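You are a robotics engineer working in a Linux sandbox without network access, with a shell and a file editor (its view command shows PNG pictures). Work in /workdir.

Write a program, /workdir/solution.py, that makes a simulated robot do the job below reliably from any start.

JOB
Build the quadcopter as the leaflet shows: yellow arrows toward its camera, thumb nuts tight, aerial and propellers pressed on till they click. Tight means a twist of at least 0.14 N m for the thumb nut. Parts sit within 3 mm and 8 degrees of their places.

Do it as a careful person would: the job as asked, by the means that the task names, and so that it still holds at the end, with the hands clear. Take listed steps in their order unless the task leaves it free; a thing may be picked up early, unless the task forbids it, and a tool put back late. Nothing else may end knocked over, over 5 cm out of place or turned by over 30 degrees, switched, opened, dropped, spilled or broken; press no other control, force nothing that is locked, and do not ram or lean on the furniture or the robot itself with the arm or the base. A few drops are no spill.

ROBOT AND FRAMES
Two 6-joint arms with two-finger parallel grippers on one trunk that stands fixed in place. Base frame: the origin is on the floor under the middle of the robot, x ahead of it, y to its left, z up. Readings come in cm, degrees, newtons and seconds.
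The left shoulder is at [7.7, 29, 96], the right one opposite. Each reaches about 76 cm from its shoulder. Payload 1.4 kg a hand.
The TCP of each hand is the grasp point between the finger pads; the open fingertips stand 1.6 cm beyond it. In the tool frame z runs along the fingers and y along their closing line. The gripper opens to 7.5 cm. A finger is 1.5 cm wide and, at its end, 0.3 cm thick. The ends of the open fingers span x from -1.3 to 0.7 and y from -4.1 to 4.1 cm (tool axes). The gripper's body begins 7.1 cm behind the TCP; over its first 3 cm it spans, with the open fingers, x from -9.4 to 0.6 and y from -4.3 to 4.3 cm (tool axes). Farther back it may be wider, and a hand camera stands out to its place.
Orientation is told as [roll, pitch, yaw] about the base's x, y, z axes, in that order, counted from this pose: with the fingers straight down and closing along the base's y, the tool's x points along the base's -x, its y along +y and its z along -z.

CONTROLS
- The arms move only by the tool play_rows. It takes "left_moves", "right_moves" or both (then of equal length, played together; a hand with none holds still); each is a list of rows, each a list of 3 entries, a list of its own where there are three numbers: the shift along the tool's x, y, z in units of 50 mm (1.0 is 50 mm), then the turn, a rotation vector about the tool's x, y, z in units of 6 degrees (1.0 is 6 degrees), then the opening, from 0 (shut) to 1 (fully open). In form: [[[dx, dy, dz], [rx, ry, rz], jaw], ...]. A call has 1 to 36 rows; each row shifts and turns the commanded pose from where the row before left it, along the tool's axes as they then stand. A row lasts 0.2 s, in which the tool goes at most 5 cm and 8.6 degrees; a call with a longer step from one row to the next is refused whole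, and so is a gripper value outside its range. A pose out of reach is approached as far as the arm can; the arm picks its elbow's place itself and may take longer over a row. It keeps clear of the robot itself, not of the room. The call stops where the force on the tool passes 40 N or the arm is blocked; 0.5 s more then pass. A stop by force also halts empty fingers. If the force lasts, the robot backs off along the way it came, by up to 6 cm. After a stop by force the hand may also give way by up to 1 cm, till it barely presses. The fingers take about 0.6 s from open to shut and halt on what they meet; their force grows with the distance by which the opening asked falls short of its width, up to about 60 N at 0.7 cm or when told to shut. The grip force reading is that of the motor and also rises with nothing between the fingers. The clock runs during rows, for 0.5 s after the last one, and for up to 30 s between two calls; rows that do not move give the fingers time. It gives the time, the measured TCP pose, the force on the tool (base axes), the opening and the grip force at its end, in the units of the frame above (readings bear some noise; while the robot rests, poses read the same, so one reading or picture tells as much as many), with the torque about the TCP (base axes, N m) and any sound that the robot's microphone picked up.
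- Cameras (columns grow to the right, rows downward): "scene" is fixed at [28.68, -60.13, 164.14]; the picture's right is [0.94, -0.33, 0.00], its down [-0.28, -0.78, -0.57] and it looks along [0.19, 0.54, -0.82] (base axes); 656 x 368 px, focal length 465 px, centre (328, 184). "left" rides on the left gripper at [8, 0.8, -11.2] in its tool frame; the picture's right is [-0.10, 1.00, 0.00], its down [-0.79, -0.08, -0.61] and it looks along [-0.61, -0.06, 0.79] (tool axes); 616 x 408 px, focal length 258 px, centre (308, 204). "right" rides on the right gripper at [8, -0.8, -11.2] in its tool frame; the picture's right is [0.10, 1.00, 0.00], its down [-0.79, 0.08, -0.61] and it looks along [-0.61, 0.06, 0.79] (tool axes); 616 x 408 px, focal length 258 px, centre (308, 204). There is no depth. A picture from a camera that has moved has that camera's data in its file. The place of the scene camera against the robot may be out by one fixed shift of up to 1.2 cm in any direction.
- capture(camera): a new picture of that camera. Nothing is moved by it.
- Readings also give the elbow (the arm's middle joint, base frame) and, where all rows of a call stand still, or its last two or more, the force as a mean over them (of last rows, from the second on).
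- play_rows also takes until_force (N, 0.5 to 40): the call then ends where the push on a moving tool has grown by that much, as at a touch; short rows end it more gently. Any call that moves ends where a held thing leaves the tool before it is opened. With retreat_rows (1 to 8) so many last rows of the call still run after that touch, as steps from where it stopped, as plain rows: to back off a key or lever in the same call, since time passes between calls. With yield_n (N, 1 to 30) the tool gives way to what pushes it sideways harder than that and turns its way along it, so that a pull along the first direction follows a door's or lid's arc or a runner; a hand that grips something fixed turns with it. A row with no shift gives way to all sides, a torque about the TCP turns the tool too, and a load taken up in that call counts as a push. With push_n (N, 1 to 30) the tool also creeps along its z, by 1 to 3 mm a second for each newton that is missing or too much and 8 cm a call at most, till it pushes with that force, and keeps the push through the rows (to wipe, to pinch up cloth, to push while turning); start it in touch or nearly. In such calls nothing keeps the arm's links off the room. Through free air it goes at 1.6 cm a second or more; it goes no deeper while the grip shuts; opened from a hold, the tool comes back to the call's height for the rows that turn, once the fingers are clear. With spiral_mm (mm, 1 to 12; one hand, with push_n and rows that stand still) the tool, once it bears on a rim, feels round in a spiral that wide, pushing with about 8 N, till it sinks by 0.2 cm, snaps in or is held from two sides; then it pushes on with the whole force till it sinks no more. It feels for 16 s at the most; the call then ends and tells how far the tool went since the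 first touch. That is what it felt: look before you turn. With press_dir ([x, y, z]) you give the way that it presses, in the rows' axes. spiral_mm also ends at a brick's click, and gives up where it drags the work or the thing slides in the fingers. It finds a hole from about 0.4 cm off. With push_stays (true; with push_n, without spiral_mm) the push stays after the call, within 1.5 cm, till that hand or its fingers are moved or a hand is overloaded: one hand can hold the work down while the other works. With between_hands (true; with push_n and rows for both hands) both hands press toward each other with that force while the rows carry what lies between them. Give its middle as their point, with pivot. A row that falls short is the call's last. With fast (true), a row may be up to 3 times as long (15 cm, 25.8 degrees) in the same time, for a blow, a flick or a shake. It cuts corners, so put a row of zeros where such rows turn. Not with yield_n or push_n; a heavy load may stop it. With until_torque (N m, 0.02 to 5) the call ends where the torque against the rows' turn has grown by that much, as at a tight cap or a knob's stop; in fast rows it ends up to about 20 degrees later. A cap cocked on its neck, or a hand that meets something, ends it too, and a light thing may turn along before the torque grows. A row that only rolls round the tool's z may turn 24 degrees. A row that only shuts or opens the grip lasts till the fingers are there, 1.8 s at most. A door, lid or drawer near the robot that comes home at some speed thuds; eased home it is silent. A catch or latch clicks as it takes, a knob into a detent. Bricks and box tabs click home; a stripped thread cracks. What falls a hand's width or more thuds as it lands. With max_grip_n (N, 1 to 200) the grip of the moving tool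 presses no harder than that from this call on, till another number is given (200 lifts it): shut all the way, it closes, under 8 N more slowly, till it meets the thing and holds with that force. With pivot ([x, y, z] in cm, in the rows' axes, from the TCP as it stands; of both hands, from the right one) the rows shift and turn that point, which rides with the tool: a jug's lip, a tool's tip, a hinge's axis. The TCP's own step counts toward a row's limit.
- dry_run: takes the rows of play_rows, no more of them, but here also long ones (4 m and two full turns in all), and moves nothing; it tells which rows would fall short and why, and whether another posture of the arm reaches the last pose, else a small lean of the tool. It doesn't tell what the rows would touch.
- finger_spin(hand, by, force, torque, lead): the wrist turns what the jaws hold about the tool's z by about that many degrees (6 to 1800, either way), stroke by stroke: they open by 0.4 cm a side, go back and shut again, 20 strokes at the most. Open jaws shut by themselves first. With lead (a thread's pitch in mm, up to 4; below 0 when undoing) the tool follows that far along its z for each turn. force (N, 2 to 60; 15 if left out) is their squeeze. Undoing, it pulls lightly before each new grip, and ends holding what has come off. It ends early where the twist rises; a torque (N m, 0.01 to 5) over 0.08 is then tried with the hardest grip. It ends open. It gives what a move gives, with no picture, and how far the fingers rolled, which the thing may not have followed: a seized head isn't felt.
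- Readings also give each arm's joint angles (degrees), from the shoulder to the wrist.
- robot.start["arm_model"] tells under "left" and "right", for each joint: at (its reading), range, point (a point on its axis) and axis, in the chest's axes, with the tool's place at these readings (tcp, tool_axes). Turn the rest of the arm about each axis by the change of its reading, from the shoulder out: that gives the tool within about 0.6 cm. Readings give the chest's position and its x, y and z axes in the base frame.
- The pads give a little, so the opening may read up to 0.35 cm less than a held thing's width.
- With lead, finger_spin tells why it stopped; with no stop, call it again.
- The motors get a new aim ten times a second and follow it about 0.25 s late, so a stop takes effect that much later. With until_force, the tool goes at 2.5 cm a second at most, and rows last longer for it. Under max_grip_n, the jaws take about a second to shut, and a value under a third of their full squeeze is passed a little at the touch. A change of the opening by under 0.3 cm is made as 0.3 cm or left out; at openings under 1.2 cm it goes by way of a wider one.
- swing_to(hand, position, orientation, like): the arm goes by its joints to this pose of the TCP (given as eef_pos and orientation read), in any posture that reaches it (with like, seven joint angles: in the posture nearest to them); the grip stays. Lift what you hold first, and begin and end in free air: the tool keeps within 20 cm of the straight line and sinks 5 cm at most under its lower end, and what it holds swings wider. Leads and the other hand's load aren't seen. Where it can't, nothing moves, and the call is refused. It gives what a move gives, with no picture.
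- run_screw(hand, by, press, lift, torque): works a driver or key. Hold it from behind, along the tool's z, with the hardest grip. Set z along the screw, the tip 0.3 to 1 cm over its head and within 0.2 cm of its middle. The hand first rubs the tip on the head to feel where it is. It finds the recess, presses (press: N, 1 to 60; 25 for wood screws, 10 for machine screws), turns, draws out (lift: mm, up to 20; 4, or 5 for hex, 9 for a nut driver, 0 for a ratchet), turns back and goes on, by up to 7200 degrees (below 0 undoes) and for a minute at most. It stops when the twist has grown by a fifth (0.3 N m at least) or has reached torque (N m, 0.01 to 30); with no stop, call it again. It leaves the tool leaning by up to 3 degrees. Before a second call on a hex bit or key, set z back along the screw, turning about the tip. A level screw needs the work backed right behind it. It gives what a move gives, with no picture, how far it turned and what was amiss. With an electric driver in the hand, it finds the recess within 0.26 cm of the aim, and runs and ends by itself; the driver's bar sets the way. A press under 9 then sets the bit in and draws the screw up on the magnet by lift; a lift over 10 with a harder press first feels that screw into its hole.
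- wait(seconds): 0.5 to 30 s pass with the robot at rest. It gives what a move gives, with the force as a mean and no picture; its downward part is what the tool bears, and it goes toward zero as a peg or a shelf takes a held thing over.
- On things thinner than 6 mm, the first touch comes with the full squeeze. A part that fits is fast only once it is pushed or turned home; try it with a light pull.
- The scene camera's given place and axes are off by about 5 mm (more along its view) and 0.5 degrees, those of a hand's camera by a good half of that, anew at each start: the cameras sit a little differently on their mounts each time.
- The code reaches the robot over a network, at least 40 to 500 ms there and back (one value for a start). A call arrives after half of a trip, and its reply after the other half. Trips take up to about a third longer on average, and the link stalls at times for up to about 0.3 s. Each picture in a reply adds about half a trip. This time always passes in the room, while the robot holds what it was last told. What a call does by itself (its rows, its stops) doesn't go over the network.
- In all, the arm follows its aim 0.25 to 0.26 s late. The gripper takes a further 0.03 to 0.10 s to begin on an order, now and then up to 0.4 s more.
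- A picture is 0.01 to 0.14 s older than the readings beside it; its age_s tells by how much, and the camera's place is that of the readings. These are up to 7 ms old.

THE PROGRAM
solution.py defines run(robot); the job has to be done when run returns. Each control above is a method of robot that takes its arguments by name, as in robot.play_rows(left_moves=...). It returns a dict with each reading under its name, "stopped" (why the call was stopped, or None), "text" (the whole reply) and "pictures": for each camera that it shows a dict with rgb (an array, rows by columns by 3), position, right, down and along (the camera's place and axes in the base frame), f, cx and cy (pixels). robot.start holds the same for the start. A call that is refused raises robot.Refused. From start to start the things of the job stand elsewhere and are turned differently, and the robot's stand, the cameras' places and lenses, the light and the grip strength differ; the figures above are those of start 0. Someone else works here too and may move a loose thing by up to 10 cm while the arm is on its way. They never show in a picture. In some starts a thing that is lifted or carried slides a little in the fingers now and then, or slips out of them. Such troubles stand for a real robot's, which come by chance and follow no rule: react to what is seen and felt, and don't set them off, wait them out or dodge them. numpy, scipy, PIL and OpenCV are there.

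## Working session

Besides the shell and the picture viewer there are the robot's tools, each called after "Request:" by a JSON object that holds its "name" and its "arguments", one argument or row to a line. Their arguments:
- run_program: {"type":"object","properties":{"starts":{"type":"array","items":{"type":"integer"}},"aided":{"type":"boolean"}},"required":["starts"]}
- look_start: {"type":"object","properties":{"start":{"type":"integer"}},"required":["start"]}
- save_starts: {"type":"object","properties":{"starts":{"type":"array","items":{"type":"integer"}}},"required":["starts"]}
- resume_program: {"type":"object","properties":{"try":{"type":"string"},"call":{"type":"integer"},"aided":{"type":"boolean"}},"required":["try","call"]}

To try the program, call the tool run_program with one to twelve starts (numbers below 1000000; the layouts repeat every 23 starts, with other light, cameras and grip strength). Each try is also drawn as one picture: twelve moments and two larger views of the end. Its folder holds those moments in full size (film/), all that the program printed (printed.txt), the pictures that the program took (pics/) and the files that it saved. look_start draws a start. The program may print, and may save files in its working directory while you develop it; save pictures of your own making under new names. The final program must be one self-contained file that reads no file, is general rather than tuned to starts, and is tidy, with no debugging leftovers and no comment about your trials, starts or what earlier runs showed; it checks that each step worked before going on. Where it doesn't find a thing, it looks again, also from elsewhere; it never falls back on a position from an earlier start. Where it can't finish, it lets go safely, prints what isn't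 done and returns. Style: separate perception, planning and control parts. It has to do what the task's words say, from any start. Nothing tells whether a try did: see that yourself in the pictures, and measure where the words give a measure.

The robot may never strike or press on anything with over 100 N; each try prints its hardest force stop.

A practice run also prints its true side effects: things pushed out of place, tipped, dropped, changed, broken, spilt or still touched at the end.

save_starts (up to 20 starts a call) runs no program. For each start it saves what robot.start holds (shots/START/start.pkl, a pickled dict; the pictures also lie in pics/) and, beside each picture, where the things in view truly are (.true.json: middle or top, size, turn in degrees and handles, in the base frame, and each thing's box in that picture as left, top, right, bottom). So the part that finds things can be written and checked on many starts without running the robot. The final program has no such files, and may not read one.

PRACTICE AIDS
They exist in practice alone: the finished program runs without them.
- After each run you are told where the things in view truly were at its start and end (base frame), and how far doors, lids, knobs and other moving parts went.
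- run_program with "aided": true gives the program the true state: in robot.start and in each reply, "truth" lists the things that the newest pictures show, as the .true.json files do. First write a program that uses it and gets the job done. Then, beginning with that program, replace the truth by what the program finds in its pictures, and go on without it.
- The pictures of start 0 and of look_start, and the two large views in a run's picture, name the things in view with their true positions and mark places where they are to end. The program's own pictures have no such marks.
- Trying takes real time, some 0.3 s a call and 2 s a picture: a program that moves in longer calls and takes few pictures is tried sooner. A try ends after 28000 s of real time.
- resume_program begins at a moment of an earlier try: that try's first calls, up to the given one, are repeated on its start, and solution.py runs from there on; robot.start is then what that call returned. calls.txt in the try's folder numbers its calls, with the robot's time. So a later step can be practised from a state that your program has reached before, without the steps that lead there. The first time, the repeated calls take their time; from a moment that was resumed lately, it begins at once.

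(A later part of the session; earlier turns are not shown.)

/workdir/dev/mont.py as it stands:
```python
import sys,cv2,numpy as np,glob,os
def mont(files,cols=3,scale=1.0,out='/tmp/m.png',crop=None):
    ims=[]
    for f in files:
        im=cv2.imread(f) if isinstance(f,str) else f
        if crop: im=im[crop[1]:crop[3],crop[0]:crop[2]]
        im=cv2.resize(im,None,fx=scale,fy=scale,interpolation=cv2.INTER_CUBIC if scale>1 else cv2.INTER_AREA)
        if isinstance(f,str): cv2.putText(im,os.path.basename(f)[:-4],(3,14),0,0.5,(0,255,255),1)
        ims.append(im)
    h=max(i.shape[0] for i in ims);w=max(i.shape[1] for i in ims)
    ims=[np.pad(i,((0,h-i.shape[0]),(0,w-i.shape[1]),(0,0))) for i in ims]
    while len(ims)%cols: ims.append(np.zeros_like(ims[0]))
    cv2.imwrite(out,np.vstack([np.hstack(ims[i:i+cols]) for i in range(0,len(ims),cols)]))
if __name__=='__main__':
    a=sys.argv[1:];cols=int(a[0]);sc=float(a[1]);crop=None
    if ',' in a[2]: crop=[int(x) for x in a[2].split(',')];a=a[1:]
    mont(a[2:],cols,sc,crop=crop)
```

```bash
cd /workdir; cat dev/trace.py dev/x_nut.py dev/rec.py dev/keys.py dev/point.py dev/mock.py dev/show.py; cat /tmp/p.py /tmp/m3.py /tmp/m2.py
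```

```text
# ---- development only
import time as _time, re, types
np.set_printoptions(linewidth=200, suppress=True, precision=2)
_B = [None]
def _t(): return "%6.1f #%d" % (getattr(_B[0].rig, "reply", {}).get("clock", 0), len(_B[0].rig.robot.log) - 1)
def _f(T): return '(%.1f,%.1f,%.1f) L%.0f b%.0f' % (*T[:3, 3], np.degrees(np.arctan2(-T[2, 0], -T[2, 2])), np.degrees(heading(np.cross(T[:3, 1], Z))))
def _e(a, b): return np.array2string(twist_between(a, b) * [10, 10, 10, 57.3, 57.3, 57.3], precision=1)
LOG = []
def say(*a): LOG.append(re.sub(r'(?<=\S) +', ' ', _t() + ' ' + ' '.join(map(str, a))))
def _wrap(cls, name, after=None, before=None):
    inner = getattr(cls, name)
    def call(self, *a, **k):
        state = before(self, *a, **k) if before else None
        r = inner(self, *a, **k)
        if after: after(self, r, state, *a, **k)
        return r
    setattr(cls, name, call)
_wrap(Builder, "take", lambda s, r, st, h, m: say("  taken", r, "w %.2f/%.2f" % (h.stance.width, m.width), _e(inverse(m.grip), h.held.pose) if h.held else ""),
      lambda s, h, m: say("MOVE", m.taking.part.kind.name, m.side, _f(m.taking.pose @ m.grip), "->", _f(m.leaving.pose @ m.grip), m.leaving.slot.name if m.leaving.slot else "spot", "cost %.1f" % m.cost))
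_wrap(Rig, "press", lambda s, r, st, h, P, f, *a, **k: say("      press", len(P), np.ravel(f)[-1], "part", _e(P[-1], h.part_pose), "F", h.force, r or ""))
_wrap(Scene, "refit", lambda s, r, st, p, v, sp: (sp != 0.3 or r < 0.25) and say("    refit", p.kind.name, "%.2f" % r, _e(st, p.pose)), lambda s, p, v, sp: p.pose)
_wrap(Scene, "measure", lambda s, r, st, b, v, *re: say("    measure", np.array(r), *[_e(a, p.pose) for a, p in zip(st, b)], "fix", *[_e(np.eye(4), x.stance.fix) for x in v]), lambda s, b, v, *re: [p.pose for p in b])
_wrap(Rig, "glide", lambda s, r, st, h, t, *a, **k: say("      glide", st, "miss", _e(t, h.tool), "F", h.force, r or ""), lambda s, h, t, *a, **k: _e(h.tool, t))
_wrap(Rig, "play", lambda s, r, st, *a, **k: [say("  !!", l) for l in s.reply["text"].splitlines() if l.split(":")[0].replace("left", "").replace("right", "").strip() not in ("clock", "_eef_pos", "_orientation", "_ft_force", "_moment", "_width", "_gripper_force", "_joint angles", "_elbow", "_mean force", "chest position", "chest axes", "joints allow a turn about the tool's z of", "truth")])
_wrap(Builder, "travel", lambda s, r, st, h, g, *a: say("    travel", h.side, r, _e(g, h.tool), "other", _f(s.rig.other(h).tool)) if s.scene else None)
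_wrap(Builder, "engage", lambda s, r, st, h, l: say("  engaged", r))
_wrap(Builder, "lower", lambda s, r, st, h, l: say("  lowered", r, _e(l.pose, h.part_pose)))
_wrap(Builder, "fit", lambda s, r, st, h, l: say("FITTED", l.slot.name, r, _e(l.pose, l.slot.part.pose) if l.slot.part else ""))
_wrap(Builder, "search", lambda s, r, st: say("SEARCHED; missing", [(k.name, s.scene.missing(k)) for k in LOOSE_KINDS if s.scene.missing(k)]))
def start_number(robot):
    key = np.r_[robot.start["left_eef_pos"], robot.start["right_eef_pos"], robot.start["pictures"]["scene"]["position"]]
    return int(np.argmin(norm(np.array(START_KEYS) - key, axis=1)))
def traced(robot, body):
    robot = robot if isinstance(robot, Recorder) else Recorder(robot)
    b = _B[0] = Builder(robot)
    try:
        body(b)
    except Exception:
        LOG.append(traceback.format_exc()); print(LOG[-1][-200:])
    finally:
        robot.dump(); pickle.dump(POINTS, open("points.pkl", "wb")); pickle.dump(SNAPS, open("snaps.pkl", "wb")); open("trace.txt", "w").write("\n".join(LOG) + "\n")
SNAPS = {}
_SHAPES = {id(k.shape): k.name for k in LOOSE_KINDS + [BASE]} | {id(MAT_SHAPE): "mat"} | {id(s): k for k, (s, _) in enumerate(HOLDERS)}
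def _mark(s, r, st, *hands):
    for k, v in enumerate(r): v.call = len(s.robot.log) - len(r) + k
_wrap(Rig, "look", _mark)
def _snap(s, r, st, *a):
    for v in s.views:
        if hasattr(v, "call"):
            SNAPS[v.call] = dict(side=v.side, mat=v.mat_colour, stances={k: (x.tool, x.lens, x.width) for k, x in v.stances.items()}, free=[s.bodies.index(b) for b in s.unknowns.beliefs if b in s.bodies],
                                 bodies=[(_SHAPES[id(b.shape)], b.pose, b.carrier) for b in s.bodies])
_wrap(Fit, "run", _snap)
POINTS = {}
def checkpoint(b):
    sc, log = b.scene, b.rig.robot.log
    pack = lambda B: [(x.kind.name, x.pose, x.carrier) for x in B]
    POINTS[len(log) - 1] = dict(start=log[0][2], reply={k: v for k, v in b.rig.reply.items() if k != "pictures"}, mat=sc.mat.pose, holders=[x.pose for x in sc.holders],
        built=pack(sc.built), loose=pack(sc.loose), carried=pack(sc.carried), colours=sc.mat_colours,
        hands=[(h.chain.calibration.copy(), h.command, h.sag.copy(), h.opening, h.stance.fix, h.grip) for h in b.rig.hands],
        slots=[sc.built.index(s.part) if s.part else None for step in b.steps for s in step])
def restore(b, P):
    kinds = {k.name: k for k in LOOSE_KINDS + [BASE]}
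    unpack = lambda B: [Body(kinds[n].shape, p, c, kinds[n]) for n, p, c in B]
    sc = b.scene = Scene.__new__(Scene)
    sc.mat, sc.holders = Body(MAT_SHAPE, P["mat"]), [Body(s, p) for (s, _), p in zip(HOLDERS, P["holders"])]
    sc.built, sc.loose, sc.carried, sc.mat_colours = unpack(P["built"]), unpack(P["loose"]), unpack(P["carried"]), P["colours"]
    sc.bare, sc.chains = grid(np.arange(-16, 17.0), np.arange(-41, 42.0), [0]).reshape(-1, 3), [h.chain for h in b.rig.hands]
    b.rig.reply = P["reply"]
    for h, v in zip(b.rig.hands, P["hands"]):
        h.chain.calibration, h.command, h.sag, h.opening, h.stance.fix, h.grip = v
        h.take(P["reply"]); h.held = next((x for x in sc.carried if x.carrier == h.side), None)
    b.planner, b.steps = Planner(sc), leaflet_steps(sc.built[0])
    for s, k in zip([s for step in b.steps for s in step], P["slots"]): s.part = None if k is None else sc.built[k]
def resumed(robot, body):
    import base64
    P = pickle.loads(base64.b64decode(POINT))
    robot = Recorder(robot); robot.start = P["start"]; robot.log[0] = ("start", {}, P["start"])
    traced(robot, lambda b: (restore(b, P), body(b)))
_wrap(Builder, "advance", lambda s, r, st: checkpoint(s))
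def truth(b, name):
    out = []
    for n, kw, d in b.rig.robot.log[-3:]:
        out += [t for t in d.get("truth", []) if name in t["name"] and t["centre"][2] > 78.5 and t not in out]
    return out
def get(b, slots):
    for _ in range(8):
        if any(map(b.scene.missing, LOOSE_KINDS)): b.search()
        move = b.planner.next_move([slots])
        hand = b.rig.hands[SIDES.index(move.side)]
        if b.take(hand, move):
            if move.leaving.slot: return hand, move
            b.put_down(hand, move.leaving)
def x_nut(b):
    rig = b.rig
    hand, move = get(b, b.steps[4][:1])
    L = move.leaving
    b.bring(hand, L)
    mouth = moved(L.pose, L.slot.entry * Z)
    b.align(hand, 0.25)
    rig.glide(hand, moved(mouth, 0.5 * Z) @ inverse(hand.held.pose))
    b.align(hand, 0.1)
    rig.settle(hand, moved(mouth, 0.3 * Z) @ inverse(hand.held.pose), 0.07, 0.15, 3)
    rig.press(hand, moved(mouth, np.array([0.1, 0, 0, 0, 0])[:, None] * Z), [0, 0, 1, 2, 3])
    b.align(hand, 0.1); say("TRUTH", truth(b, "nut"), "part", _e(L.pose, hand.part_pose))
    rig.press(hand, mouth @ turn(Z, -rad(np.arange(0, 31, 6.0))), 3)
    b.align(hand, 0.1); say("TRUTH", truth(b, "nut"), "part", _e(L.pose, hand.part_pose))
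    nut = b.let_go(hand, 0.3); b.scene.built.append(nut)
    nut.pose = moved(L.pose, (nut.pose[2, 3] - L.pose[2, 3]) * Z)
    still, forces, last = 0, [12] * 3 + [20, 30, 45, 60, 60], 9
    for k in range(26):
        b.scene.measure({nut: nut.belief((0.02, 0.02, 0.15), 0.5)}, b.look(*rig.hands), 6, 3)
        height = nut.pose[2, 3] - L.pose[2, 3]
        side, tools = b.planner.stroke(nut)
        say("STROKE", k, "height %.2f" % height, side, len(tools), _f(tools[0]), truth(b, "nut"))
        hand = rig.hands[SIDES.index(side)]
        if k == 0 or norm(hand.tool[:3, 3] - tools[0][:3, 3]) > 6: b.travel(hand, moved(tools[0], 1.8 * Z), 2.7)
        else: rig.glide(hand, moved(tools[0], 1.8 * Z))
        rig.glide(hand, tools[0], 0.6); rig.settle(hand, tools[0], 0.12, 0.13, 2)
        rig.set_opening(hand, 0, max_grip_n=forces[still])
        def report(what): say("    ", what, "w %.2f" % hand.stance.width, "grip", rig.reply[side + "_gripper_force"], "F", hand.force, "M", hand.moment, "Mtool %.3f" % (hand.moment @ hand.tool[:3, 2]),
                              "Mpost %.3f" % (hand.moment + np.cross(hand.tool[:3, 3] - nut.middle, hand.force) / 100)[2], "lag", np.degrees(hand.chain.solve(hand.command)[0] - hand.chain.solve(hand.stance.read)[0]))
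        report("shut")
        rig.trace(hand, [*tools[1:], tools[-1], tools[-1], tools[-1]]); report("turned"); say("      miss", _e(tools[-1], hand.tool))
        if abs(hand.moment @ hand.tool[:3, 2]) > 0.12 and height < 0.3 or height < 0.02: still += 1
        rig.set_opening(hand, 2.7, max_grip_n=200)
        rig.glide(hand, moved(hand.tool, 1.8 * Z))
        if still >= len(forces): break
    rig.glide(hand, moved(hand.tool, 3 * Z))
def x_push(b, slots):
    rig = b.rig
    hand, move = get(b, slots)
    L = move.leaving
    b.bring(hand, L)
    b.engage(hand, L)
    for force in (2, 5, 8, 11, 14, 18, 22, 26):
        at = moved(L.pose, (hand.part_pose[2, 3] - L.pose[2, 3]) * Z)
        rig.press(hand, [at] * 5, [force - 2, force - 1, force, force, force])
        say("     part", _e(L.pose, hand.part_pose), "room %.1f" % hand.chain.solve(hand.command)[1], np.degrees(hand.chain.solve(hand.command)[0]))
        if "click" in rig.reply["text"]: break
    rig.press(hand, [at] * 4, np.linspace(force, 0, 4))
    b.align(hand, 0.2)
    part = b.let_go(hand, 0.3); b.scene.built.append(part)
    b.scene.measure({part: part.belief(0.2, 3)}, b.look(*rig.hands), 10, 5, 3)
    say("PUSHED", _e(L.pose, part.pose), truth(b, L.slot.kind.name.split()[-1]))
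def run(robot):
    def body(b):
        for f in (x_nut, lambda b: x_push(b, b.steps[6][:1]), lambda b: x_push(b, b.steps[5])):
            try: f(b)
            except Exception:
                LOG.append(traceback.format_exc())
                if any(h.held for h in b.rig.hands): break
    resumed(robot, body)


import pickle, time, traceback
class Recorder:
    def __init__(self, robot):
        self._r, self.start, self.Refused, self.log = robot, robot.start, robot.Refused, [("start", {}, self._light(robot.start))]
    def _light(self, d):
        d = dict(d)
        d["pictures"] = {k: {a: b for a, b in p.items() if a != "rgb"} for k, p in d.get("pictures", {}).items()}
        return d
    def __getattr__(self, name):
        def call(**kw):
            try:
                d = getattr(self._r, name)(**kw)
            except self.Refused as e:
                self.log.append((name, kw, {"refused": str(e)}))
                raise
            self.log.append((name, kw, self._light(d)))
            return d
        return call
    def dump(self):
        pickle.dump(self.log, open("log.pkl", "wb"))
START_KEYS = [[31, 12, 100, 26, -46, 100, 29, -60, 164], [31, 13, 97, 26, -47, 97, 20, 75, 143], [31, 13, 97, 28, -17, 103, 29, -3, 184], [28, 43, 97, 23, -49, 97, 18, -19, 184], [32, 11, 97, 24, -48, 97, 31, -96, 115], [26, 46, 97, 30, -14, 97, 22, 69, 158], [28, 43, 97, 33, -22, 97, 13, 42, 173], [27, 44, 97, 25, -48, 101, 24, 53, 168], [28, 44, 102, 28, -17, 100, 40, -87, 138], [28, 44, 97, 34, -20, 97, 1, -82, 120], [33, 22, 100, 31, -11, 97, 12, 90, 140], [27, 46, 97, 30, -15, 97, 43, 88, 125], [25, 48, 97, 32, -9, 97, 32, -68, 143], [29, 42, 97, 33, -22, 100, 28, -33, 185], [26, 47, 97, 27, -46, 101, 28, -18, 185], [34, 27, 97, 29, -41, 100, 11, 76, 149], [32, 24, 97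, 29, -42, 97, 10, -42, 167], [32, 23, 101, 28, -43, 97, 13, 82, 139], [26, 46, 102, 27, -46, 97, 25, 52, 171], [26, 47, 97, 32, -10, 97, 29, 67, 161], [25, 47, 97, 31, -12, 97, 27, -72, 144], [29, 42, 100, 32, -23, 100, 27, 54, 164], [31, 13, 101, 32, -11, 97, 23, 67, 151]]
# point.py run_start call -> prints the POINT line for a resumed experiment
import sys,pickle,base64
r,s=sys.argv[1].split('_');P=pickle.load(open(f'/workdir/runs/{r}_start{s}/points.pkl','rb'))
if len(sys.argv)<3: print(list(P));sys.exit()
print('POINT = %r'%base64.b64encode(pickle.dumps(P[int(sys.argv[2])])).decode())
# a kinematic stand-in: the survey is replayed from the log, later pictures are blank
exec(open('/workdir/dev/env.py').read());exec(open('/workdir/dev/data.py').read())
for f in ('rec','keys','trace'): exec(open(f'/workdir/dev/{f}.py').read())
class Mock:
    class Refused(Exception): pass
    def __init__(s,n):
        s.start=pickle.load(open(f'/workdir/shots/{n}/start.pkl','rb'));s.ch={k:Chain(s.start,k) for k in SIDES}
        s.T={k:read_pose(s.start,k) for k in SIDES};s.w={k:7.5 for k in SIDES};s.clock=0;s.grip=1;s.worst=[]
    def play_rows(s,**kw):
        d={'stopped':None,'text':''}
        for k in SIDES:
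            rows=kw.get(k+'_moves',[])
            for r in rows:
                assert norm(r[0])<=1.0001 and norm(r[1])*6<=8.6 and 0<=r[2]<=1,r
                s.T[k]=s.T[k]@nudge(np.r_[np.array(r[0])*5,np.array(r[1])*rad(6)]);s.w[k]=r[2]*7.5 if r[2] else s.grip
                room=s.ch[k].room(s.T[k])
                if room<-0.5: s.worst.append((k,round(s.clock),round(float(room),1)))
            n=len(rows) if rows else locals().get('n',0)
            j=np.degrees(s.ch[k].joints_for(s.T[k]))
            d.update({k+'_eef_pos':s.T[k][:3,3].tolist(),k+'_orientation':Rotation.from_matrix(s.T[k][:3,:3]@FINGERS_DOWN).as_euler('xyz',degrees=True).tolist(),
                k+'_joint angles':np.insert(j,2,0).tolist(),k+'_width':s.w[k],k+'_ft_force':[0,0,0],k+'_moment':[0,0,0]})
        s.clock+=0.2*n+0.7;d['clock']=s.clock;return d
    def capture(s,camera):
        s.clock+=.25;p=dict(s.start['pictures'][camera]);p['rgb']=np.full_like(p['rgb'],150);return {'pictures':{camera:p}}
def mocked(n):
    m=Mock(n);b=_B[0]=Builder(Recorder(m));ch,V,sc=load_scene(n);sc.carried=[];sc.mat_colours={}
    for h in b.rig.hands: h.chain.calibration=ch[h.side].calibration;h.stance.refresh()
    sc.chains=[h.chain for h in b.rig.hands]
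    sc.built[0].pose=shift(*sc.built[0].pose[:3,3])@turn(Z,heading(sc.built[0].pose[:3,0]))
    b.scene=sc;b.planner=Planner(sc);b.steps=leaflet_steps(sc.built[0])
    return m,b
agreement=lambda *a:0.5
_take=Builder.take
def _mock_take(s,h,mv):
    s.rig.robot._r.grip=mv.width-.1;return _take(s,h,mv)
Builder.take=_mock_take
# show.py folder call[:kind|:all][:half size px] ...   overlays from snaps.pkl -> /tmp/m.png
exec(open('/workdir/dev/env.py').read());exec(open('/workdir/dev/data.py').read())
import types
def snap_view(r,S,c):
    s=S[c];st={k:types.SimpleNamespace(tool=t,lens=l,width=w,side=k) for k,(t,l,w) in s['stances'].items()}
    v=View(r.load(c)['pictures'][s['side']],s['side'],st);v.mat_colour=s['mat']
    B=[Body(MAT_SHAPE if n=='mat' else HOLDERS[n][0] if isinstance(n,int) else KINDS[n].shape,p,cr,KINDS.get(n)) for n,p,cr in s['bodies']]
    return v,B,[B[i] for i in s['free']]
if __name__=='__main__':
    folder=glob.glob(f'/workdir/runs/{sys.argv[1].split("_")[0]}_start{sys.argv[1].split("_")[1]}')[0];r=Replay(folder);S=pickle.load(open(folder+'/snaps.pkl','rb'));ims=[]
    for a in sys.argv[2:]:
        c,*o=a.split(':');c=int(c)
        if c not in S:
            d=r.load(c)['pictures'];im=cv2.resize(next(iter(d.values()))['rgb'][...,::-1],(500,331))
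        else:
            v,B,F=snap_view(r,S,c);st=Stage(v,B);show=[b for b in B if b.kind and norm(apply(b.seen_at(v),b.shape.middle)-apply(F[0].seen_at(v),F[0].shape.middle))<14]
            box=None
            if len(o)>0 and o[0]:
                p=np.array([float(x) for x in o[0].split(',')]);box=(*v.project(apply(F[0].seen_at(v),p[:3]))[0],p[3]*v.focal/v.project(apply(F[0].seen_at(v),p[:3]))[1])
            im=overlay(v,B,F[:1]+[b for b in show if b is not F[0]],500,pad=1.3,box=box,draw='raw' not in o)
        cv2.putText(im,str(c),(3,14),0,.5,(0,255,255),1);ims.append(im)
    mont(ims,min(3,len(ims)))
exec(open('/workdir/dev/env.py').read());exec(open('/workdir/dev/data.py').read())
verbose='-v' in sys.argv
f=lambda T:'(%.0f,%.0f,%.1f) L%.0f b%.0f'%(*T[:3,3],np.degrees(np.arctan2(-T[2,0],-T[2,2])),np.degrees(heading(np.cross(T[:3,1],Z))))
for s in [int(a) for a in sys.argv[1:] if a!='-v']:
    ch,V,sc=load_scene(s);del V
    sc.base.pose=shift(*sc.base.pose[:2,3],MAT_TOP+1.68)@turn(Z,heading(sc.base.pose[:3,0]))
    pl=Planner(sc);t0=time.time();line=[];steps=leaflet_steps();N=0;worst=0
    while steps:
        slots=steps[0];n=0;name=slots[0].kind.name[-6:]
        while slots:
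            t=time.time();m=pl.next_move(steps) if n<22 else None;n+=1;N+=1
            if m is None:
                sl=min(slots,key=lambda s:s.pose[0,3]);b=[b for b in sc.loose if b.kind is sl.kind];
                print('   fail',s,n,sl.name,[x.middle for x in b],'pick',[float(round(pl._takings([x],x.kind,pl.fixed_relief()).costs.min(),1)) for x in b],'goal',pl._fittings([sl],[]).costs.min())
                slots.remove(sl)
                b=b[0];sc.loose.remove(b);b.pose=sc.base.pose@sl.pose;sc.built.append(b);continue
            part,L=m.taking.part,m.leaving
            if verbose:print('%-16s %-5s w%.1f %-28s -> %-28s %-28s cost %.1f  %.1fs'%(part.kind.name,m.side,m.width,f(m.taking.pose@m.grip),f(L.pose@m.grip),L.slot.name if L.slot else '',m.cost,time.time()-t))
            sc.loose.remove(part)
            if L.slot: slots.remove(L.slot);sc.built.append(part);part.pose=L.pose;worst=max(worst,m.cost)
            else: sc.loose.append(Body(part.shape,L.rest,kind=part.kind))
        line.append(f'{name} {n}');steps.pop(0)
    print(s,'%.0fs'%(time.time()-t0),N,' | '.join(line),'worst %.1f'%worst,flush=True)
# smoke test of a resumed experiment on the kinematic mock
import sys,pickle,glob,os,base64
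os.environ['OPENBLAS_NUM_THREADS']='1'
os.chdir('/tmp');exec(open('/workdir/solution.py').read())
src=open('/workdir/dev/mock.py').read();exec(src[src.index('class Mock'):src.index('def mocked')])
m=Mock(int(sys.argv[1]));P=pickle.loads(base64.b64decode(POINT))
for k,h in zip(SIDES,P['hands']): m.T[k]=h[1]
_p=Mock.play_rows
Mock.play_rows=lambda s,**kw:_p(s,**kw)|{k+'_gripper_force':0 for k in SIDES}
exec(src[src.index('agreement=lambda'):])
run(m);print('\n'.join(l[:200] for l in LOG if len(sys.argv)>2 or 'MOVE' in l or 'Trace' in l or 'False' in l or 'STROKE' in l or 'PUSH' in l or 'Error' in l));print([l for l in LOG if 'Trace' in l]);print(m.clock,m.worst[:20])
# runs the built solution.py against the replayed survey + kinematic mock, as a smoke test
import sys,pickle,glob,os
os.environ['OPENBLAS_NUM_THREADS']='1'
os.chdir('/tmp');exec(open('/workdir/solution.py').read());exec(open('/workdir/dev/data.py').read())
src=open('/workdir/dev/mock.py').read();exec(src[src.index('class Mock'):src.index('def mocked')])
n=int(sys.argv[1]);m=Mock(n)
def _begin(b):
    ch,V,sc=load_scene(n)
    for h in b.rig.hands: h.chain.calibration=ch[h.side].calibration;h.stance.refresh()
    sc.chains=[h.chain for h in b.rig.hands];sc.built[0].pose=shift(*sc.built[0].pose[:3,3])@turn(Z,heading(sc.built[0].pose[:3,0]))
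    b.scene=sc;b.planner=Planner(sc);b.steps=leaflet_steps(sc.built[0])
Builder.begin=_begin
exec(src[src.index('agreement=lambda'):])
run(m);print('\n'.join(l for l in LOG if len(sys.argv)>2 or 'MOVE' in l or 'Trace' in l or 'False' in l));print(m.clock,m.worst)
```

```bash
cd /workdir; cat dev/data.py dev/env.py; ls runs | tail -20; ls runs/013_start1; tail -c 6000 runs/013_start1/printed.txt
```

```text
def mkstance(chain,d,pic=None):
    k=chain.side
    return Stance(chain,lens_pose(pic)@inverse(chain.mount) if pic is not None else read_pose(d,k),read_joints(d,k),d[k+'_width'])
def mkview(ch,side,pic,d,other=None):
    st={k:mkstance(ch[k],d if k==side or other is None else other,pic if k==side else None) for k in SIDES if k==side or other is not None or k+'_eef_pos' in d}
    v=View(pic,side,st);set_mat(v);return v
def set_mat(v):
    g=np.stack(np.meshgrid(np.arange(38,70,1.),np.arange(-35,38,1.),[75.]),-1).reshape(-1,3)
    uv,z=v.project(g);ok=v.covers(uv)&(z>1);uv=uv[ok].astype(int);uv=uv[v.clear_of_hand()[uv[:,1],uv[:,0]]>0]
    if len(uv)>50: v.mat_colour=np.median(v.rgb[uv[:,1],uv[:,0]],0).astype(np.float32)
def load_views(s,extra=True):
    st,out=pickle.load(open(f'/workdir/runs/005_start{s}/cal.pkl','rb'))
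    ch={k:Chain(st,k) for k in SIDES};cal=pickle.load(open(f'/workdir/runs/005_start{s}/calib.pkl','rb'))
    for k in SIDES: ch[k].calibration=np.r_[cal[k],np.zeros(6)]
    V=[mkview(ch,o['side'],o['pic'],o['d']) for o in out]
    if s==0 and extra:
        last=None
        for d in pickle.load(open('/workdir/runs/004_start0/log.pkl','rb'))[2:]:
            if 'clock' in d: last=d
            else:
                for k,p in d['pictures'].items(): V.append(mkview(ch,k,p,last))
        for o in pickle.load(open('/workdir/runs/006_start0/x.pkl','rb'))[1]: V.append(mkview(ch,o['side'],o['pic'],o['d']))
    return st,ch,V
def section(view,o,a,b,ra,rb,k=50,gamma=0.7):
    """warp picture on the plane o+s*a+t*b"""
    s=np.arange(ra[0],ra[1],1/k);t=np.arange(rb[1],rb[0],-1/k)
    P=np.asarray(o)+s[None,:,None]*a+t[:,None,None]*b;uv,_=view.project(P)
    im=cv2.remap(view.rgb[...,::-1].copy(),uv[...,0].astype(np.float32),uv[...,1].astype(np.float32),cv2.INTER_CUBIC)
    im=(255*(im/255.)**gamma).astype(np.uint8)
    for x in range(math.ceil(ra[0]),math.ceil(ra[1])):
        for y in range(math.ceil(rb[0]),math.ceil(rb[1])):
            cv2.drawMarker(im,(int((x-ra[0])*k),int((rb[1]-y)*k)),(255,0,255) if x and y else (0,255,0),cv2.MARKER_CROSS,5)
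    return im
def best_views(V,p,d,n=1,w=1.0):
    sc=[]
    for i,v in enumerate(V):
        uv,z=v.project(np.asarray(p,float));r=v.eye-p
        ok=v.covers(uv,35) and z>0 and (uv[1]<125 or abs(uv[0]-308)>200 or (abs(uv[0]-308)>130 and uv[1]<170))
        sc.append(-1e9 if not ok else -np.log(z)-w*2*angle_between(r,d))
    return [V[i] for i in np.argsort(sc)[::-1][:n]]
def overlay(view,bodies,show,size=460,gamma=0.75,pad=1.05,draw=True,box=None):
    """zoomed crop round show[0] with the outlines of show"""
    stage=Stage(view,bodies);show=[b for b in show] or stage.fingers
    uv,_=view.project(apply(show[0].seen_at(view),show[0].shape.corners))
    c=(uv.min(0)+uv.max(0))/2;h=min(np.ptp(uv,axis=0).max()/2*pad+3,300)
    if box is not None: c,h=np.array(box[:2],float),box[2]
    k=size/2/h;M=np.array([[k,0,size/2-k*c[0]],[0,k,size/2-k*c[1]]])
    im=cv2.warpAffine(view.rgb[...,::-1].copy(),M,(size,size),flags=cv2.INTER_CUBIC);im=(255*(im/255.)**gamma).astype(np.uint8)
    for b in show if draw else []:
        o=Outline(stage,b,2)
        if not len(o.rows): continue
        _,g,t=o.misses(0.8)
        for p,n,tt in zip(o.pixels@M[:,:2].T+M[:,2],o.across,t):
            d=np.array([-n[1],n[0]])*min(k*.5,3);cv2.line(im,tuple(((p-d)*16).astype(int)),tuple(((p+d)*16).astype(int)),(0,255,0) if tt>.4 else (255,0,255),1,cv2.LINE_AA,4)
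    return im
class Replay:
    """returns the logged replies in order"""
    class Refused(Exception): pass
    def __init__(s,folder):
        s.folder=folder;s.L=pickle.load(open(f'{folder}/log.pkl','rb'));s.i=0;s.files={}
        for k in SIDES:
            fs=sorted(glob.glob(f'{folder}/pics/*_{k}.png'),key=lambda f:int(os.path.basename(f).split('_')[0]))
            calls=[i for i,(n,kw,d) in enumerate(s.L) if k in d.get('pictures',{})]
            s.files.update({(i,k):f for i,f in zip(calls[::-1],fs[::-1])})
        s.start=s.load(0)
    def load(s,i):
        d=dict(s.L[i][2]);d['pictures']={k:dict(p) for k,p in d.get('pictures',{}).items()}
        for k,p in d['pictures'].items():
            if (i,k) in s.files: p['rgb']=np.ascontiguousarray(cv2.imread(s.files[i,k])[...,::-1])
        return d
    def __getattr__(s,name):
        if name.startswith('_'): raise AttributeError(name)
        def call(**kw):
            s.i+=1
            assert s.L[s.i][0]==name,(s.i,name,s.L[s.i][0])
            return s.load(s.i)
        return call
def survey_views(folder):
    r=Replay(folder);rig=Rig(r);V=[]
    for k in range(12):
        d=r.play_rows()
        for h in rig.hands: h.take(d)
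        V+=rig.look(*rig.hands)
    return r,{h.side:h.chain for h in rig.hands},V
TRUTH_NAME={'motor arm':('orange motor arm','blue motor arm'),'satellite aerial':('aerial',),'propeller':('green propeller','white propeller')}
def truth_of(r):
    T={}
    for n,k,d in r.L:
        for t in d.get('truth',[]): T[(t['name'],*np.round(np.array(t['centre'])/1.5))]=t
    return list(T.values())
def report(scene,r):
    T=truth_of(r);out=[];G=shift(54.5+5*(scene.mat.pose[0,3]>57.5),5*round((scene.mat.pose[1,3]-2)/5)+2,75)@inverse(scene.mat.pose)
    for k in LOOSE_KINDS:
        B=[b for b in scene.loose if b.kind is k];line=f'{k.name[:4]}'
        c=[t for t in T if k.name in TRUTH_NAME.get(t['name'],(t['name'],))]
        D=[min([norm(np.array(t['centre'])-apply(G,b.middle)) for t in c],default=9) for b in B]
        if B: line+=' %d/%d'%(100*min(scene.scores[b][0] for b in B),100*(scene.scores[B[0]][1]+[0])[0])
        line+=''.join(' E%.1f'%d for d in D if d>.3 and (d<2 or 'prop' not in k.name))
        out.append(line+(' MISSING' if len(B)<k.count else ''))
    return [' | '.join(out)]
def draw_bodies(view,bodies,show,scale=1):
    im=cv2.resize(view.rgb[...,::-1].copy(),None,fx=scale,fy=scale,interpolation=cv2.INTER_CUBIC);st=Stage(view,bodies)
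    for b in show:
        o=Outline(st,b,2)
        if not len(o.rows): continue
        for p,t in zip(o.pixels,o.misses(.8)[2]): cv2.circle(im,tuple((((p+.5)*scale-.5)*16).astype(int)),10,(0,255,0) if t>.4 else (255,0,255),-1,cv2.LINE_AA,4)
    return im
KINDS={k.name:k for k in LOOSE_KINDS+[BASE]}
def load_scene(s):
    ch,V,sc=pickle.load(open(f'/tmp/sv{s}.pkl','rb'))
    sc.carried=[];sc.mat_colours={}
    if hasattr(sc,'base') and not getattr(sc,'built',None): sc.built=[sc.base]
    sc.mat.shape=MAT_SHAPE
    for b,(sh,_) in zip(sc.holders,HOLDERS): b.shape=sh
    for b in sc.bodies:
        b.failures=0
        if b.kind: b.kind=KINDS[b.kind.name];b.shape=b.kind.shape
    return ch,V,sc
import glob,pickle,sys,os,time
os.environ['OPENBLAS_NUM_THREADS']='1'
for _f in sorted(glob.glob('/workdir/src/*.py')): exec(compile(open(_f).read(),_f,'exec'))
np.set_printoptions(linewidth=200,suppress=True,precision=2)
sys.path.insert(0,'/workdir/dev')
from mont import mont
009_start18
009_start19
009_start20
009_start21
009_start22
010_start0
010_start1
010_start2
010_start3
010_start4
010_start5
011_start0
011_start1
011_start2
011_start4
012_start0
012_start1
012_start2
012_start4
013_start1
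calls.txt
film
film.png
log.pkl
pics
points.pkl
printed.txt
snaps.pkl
solution.py
trace.txt
```

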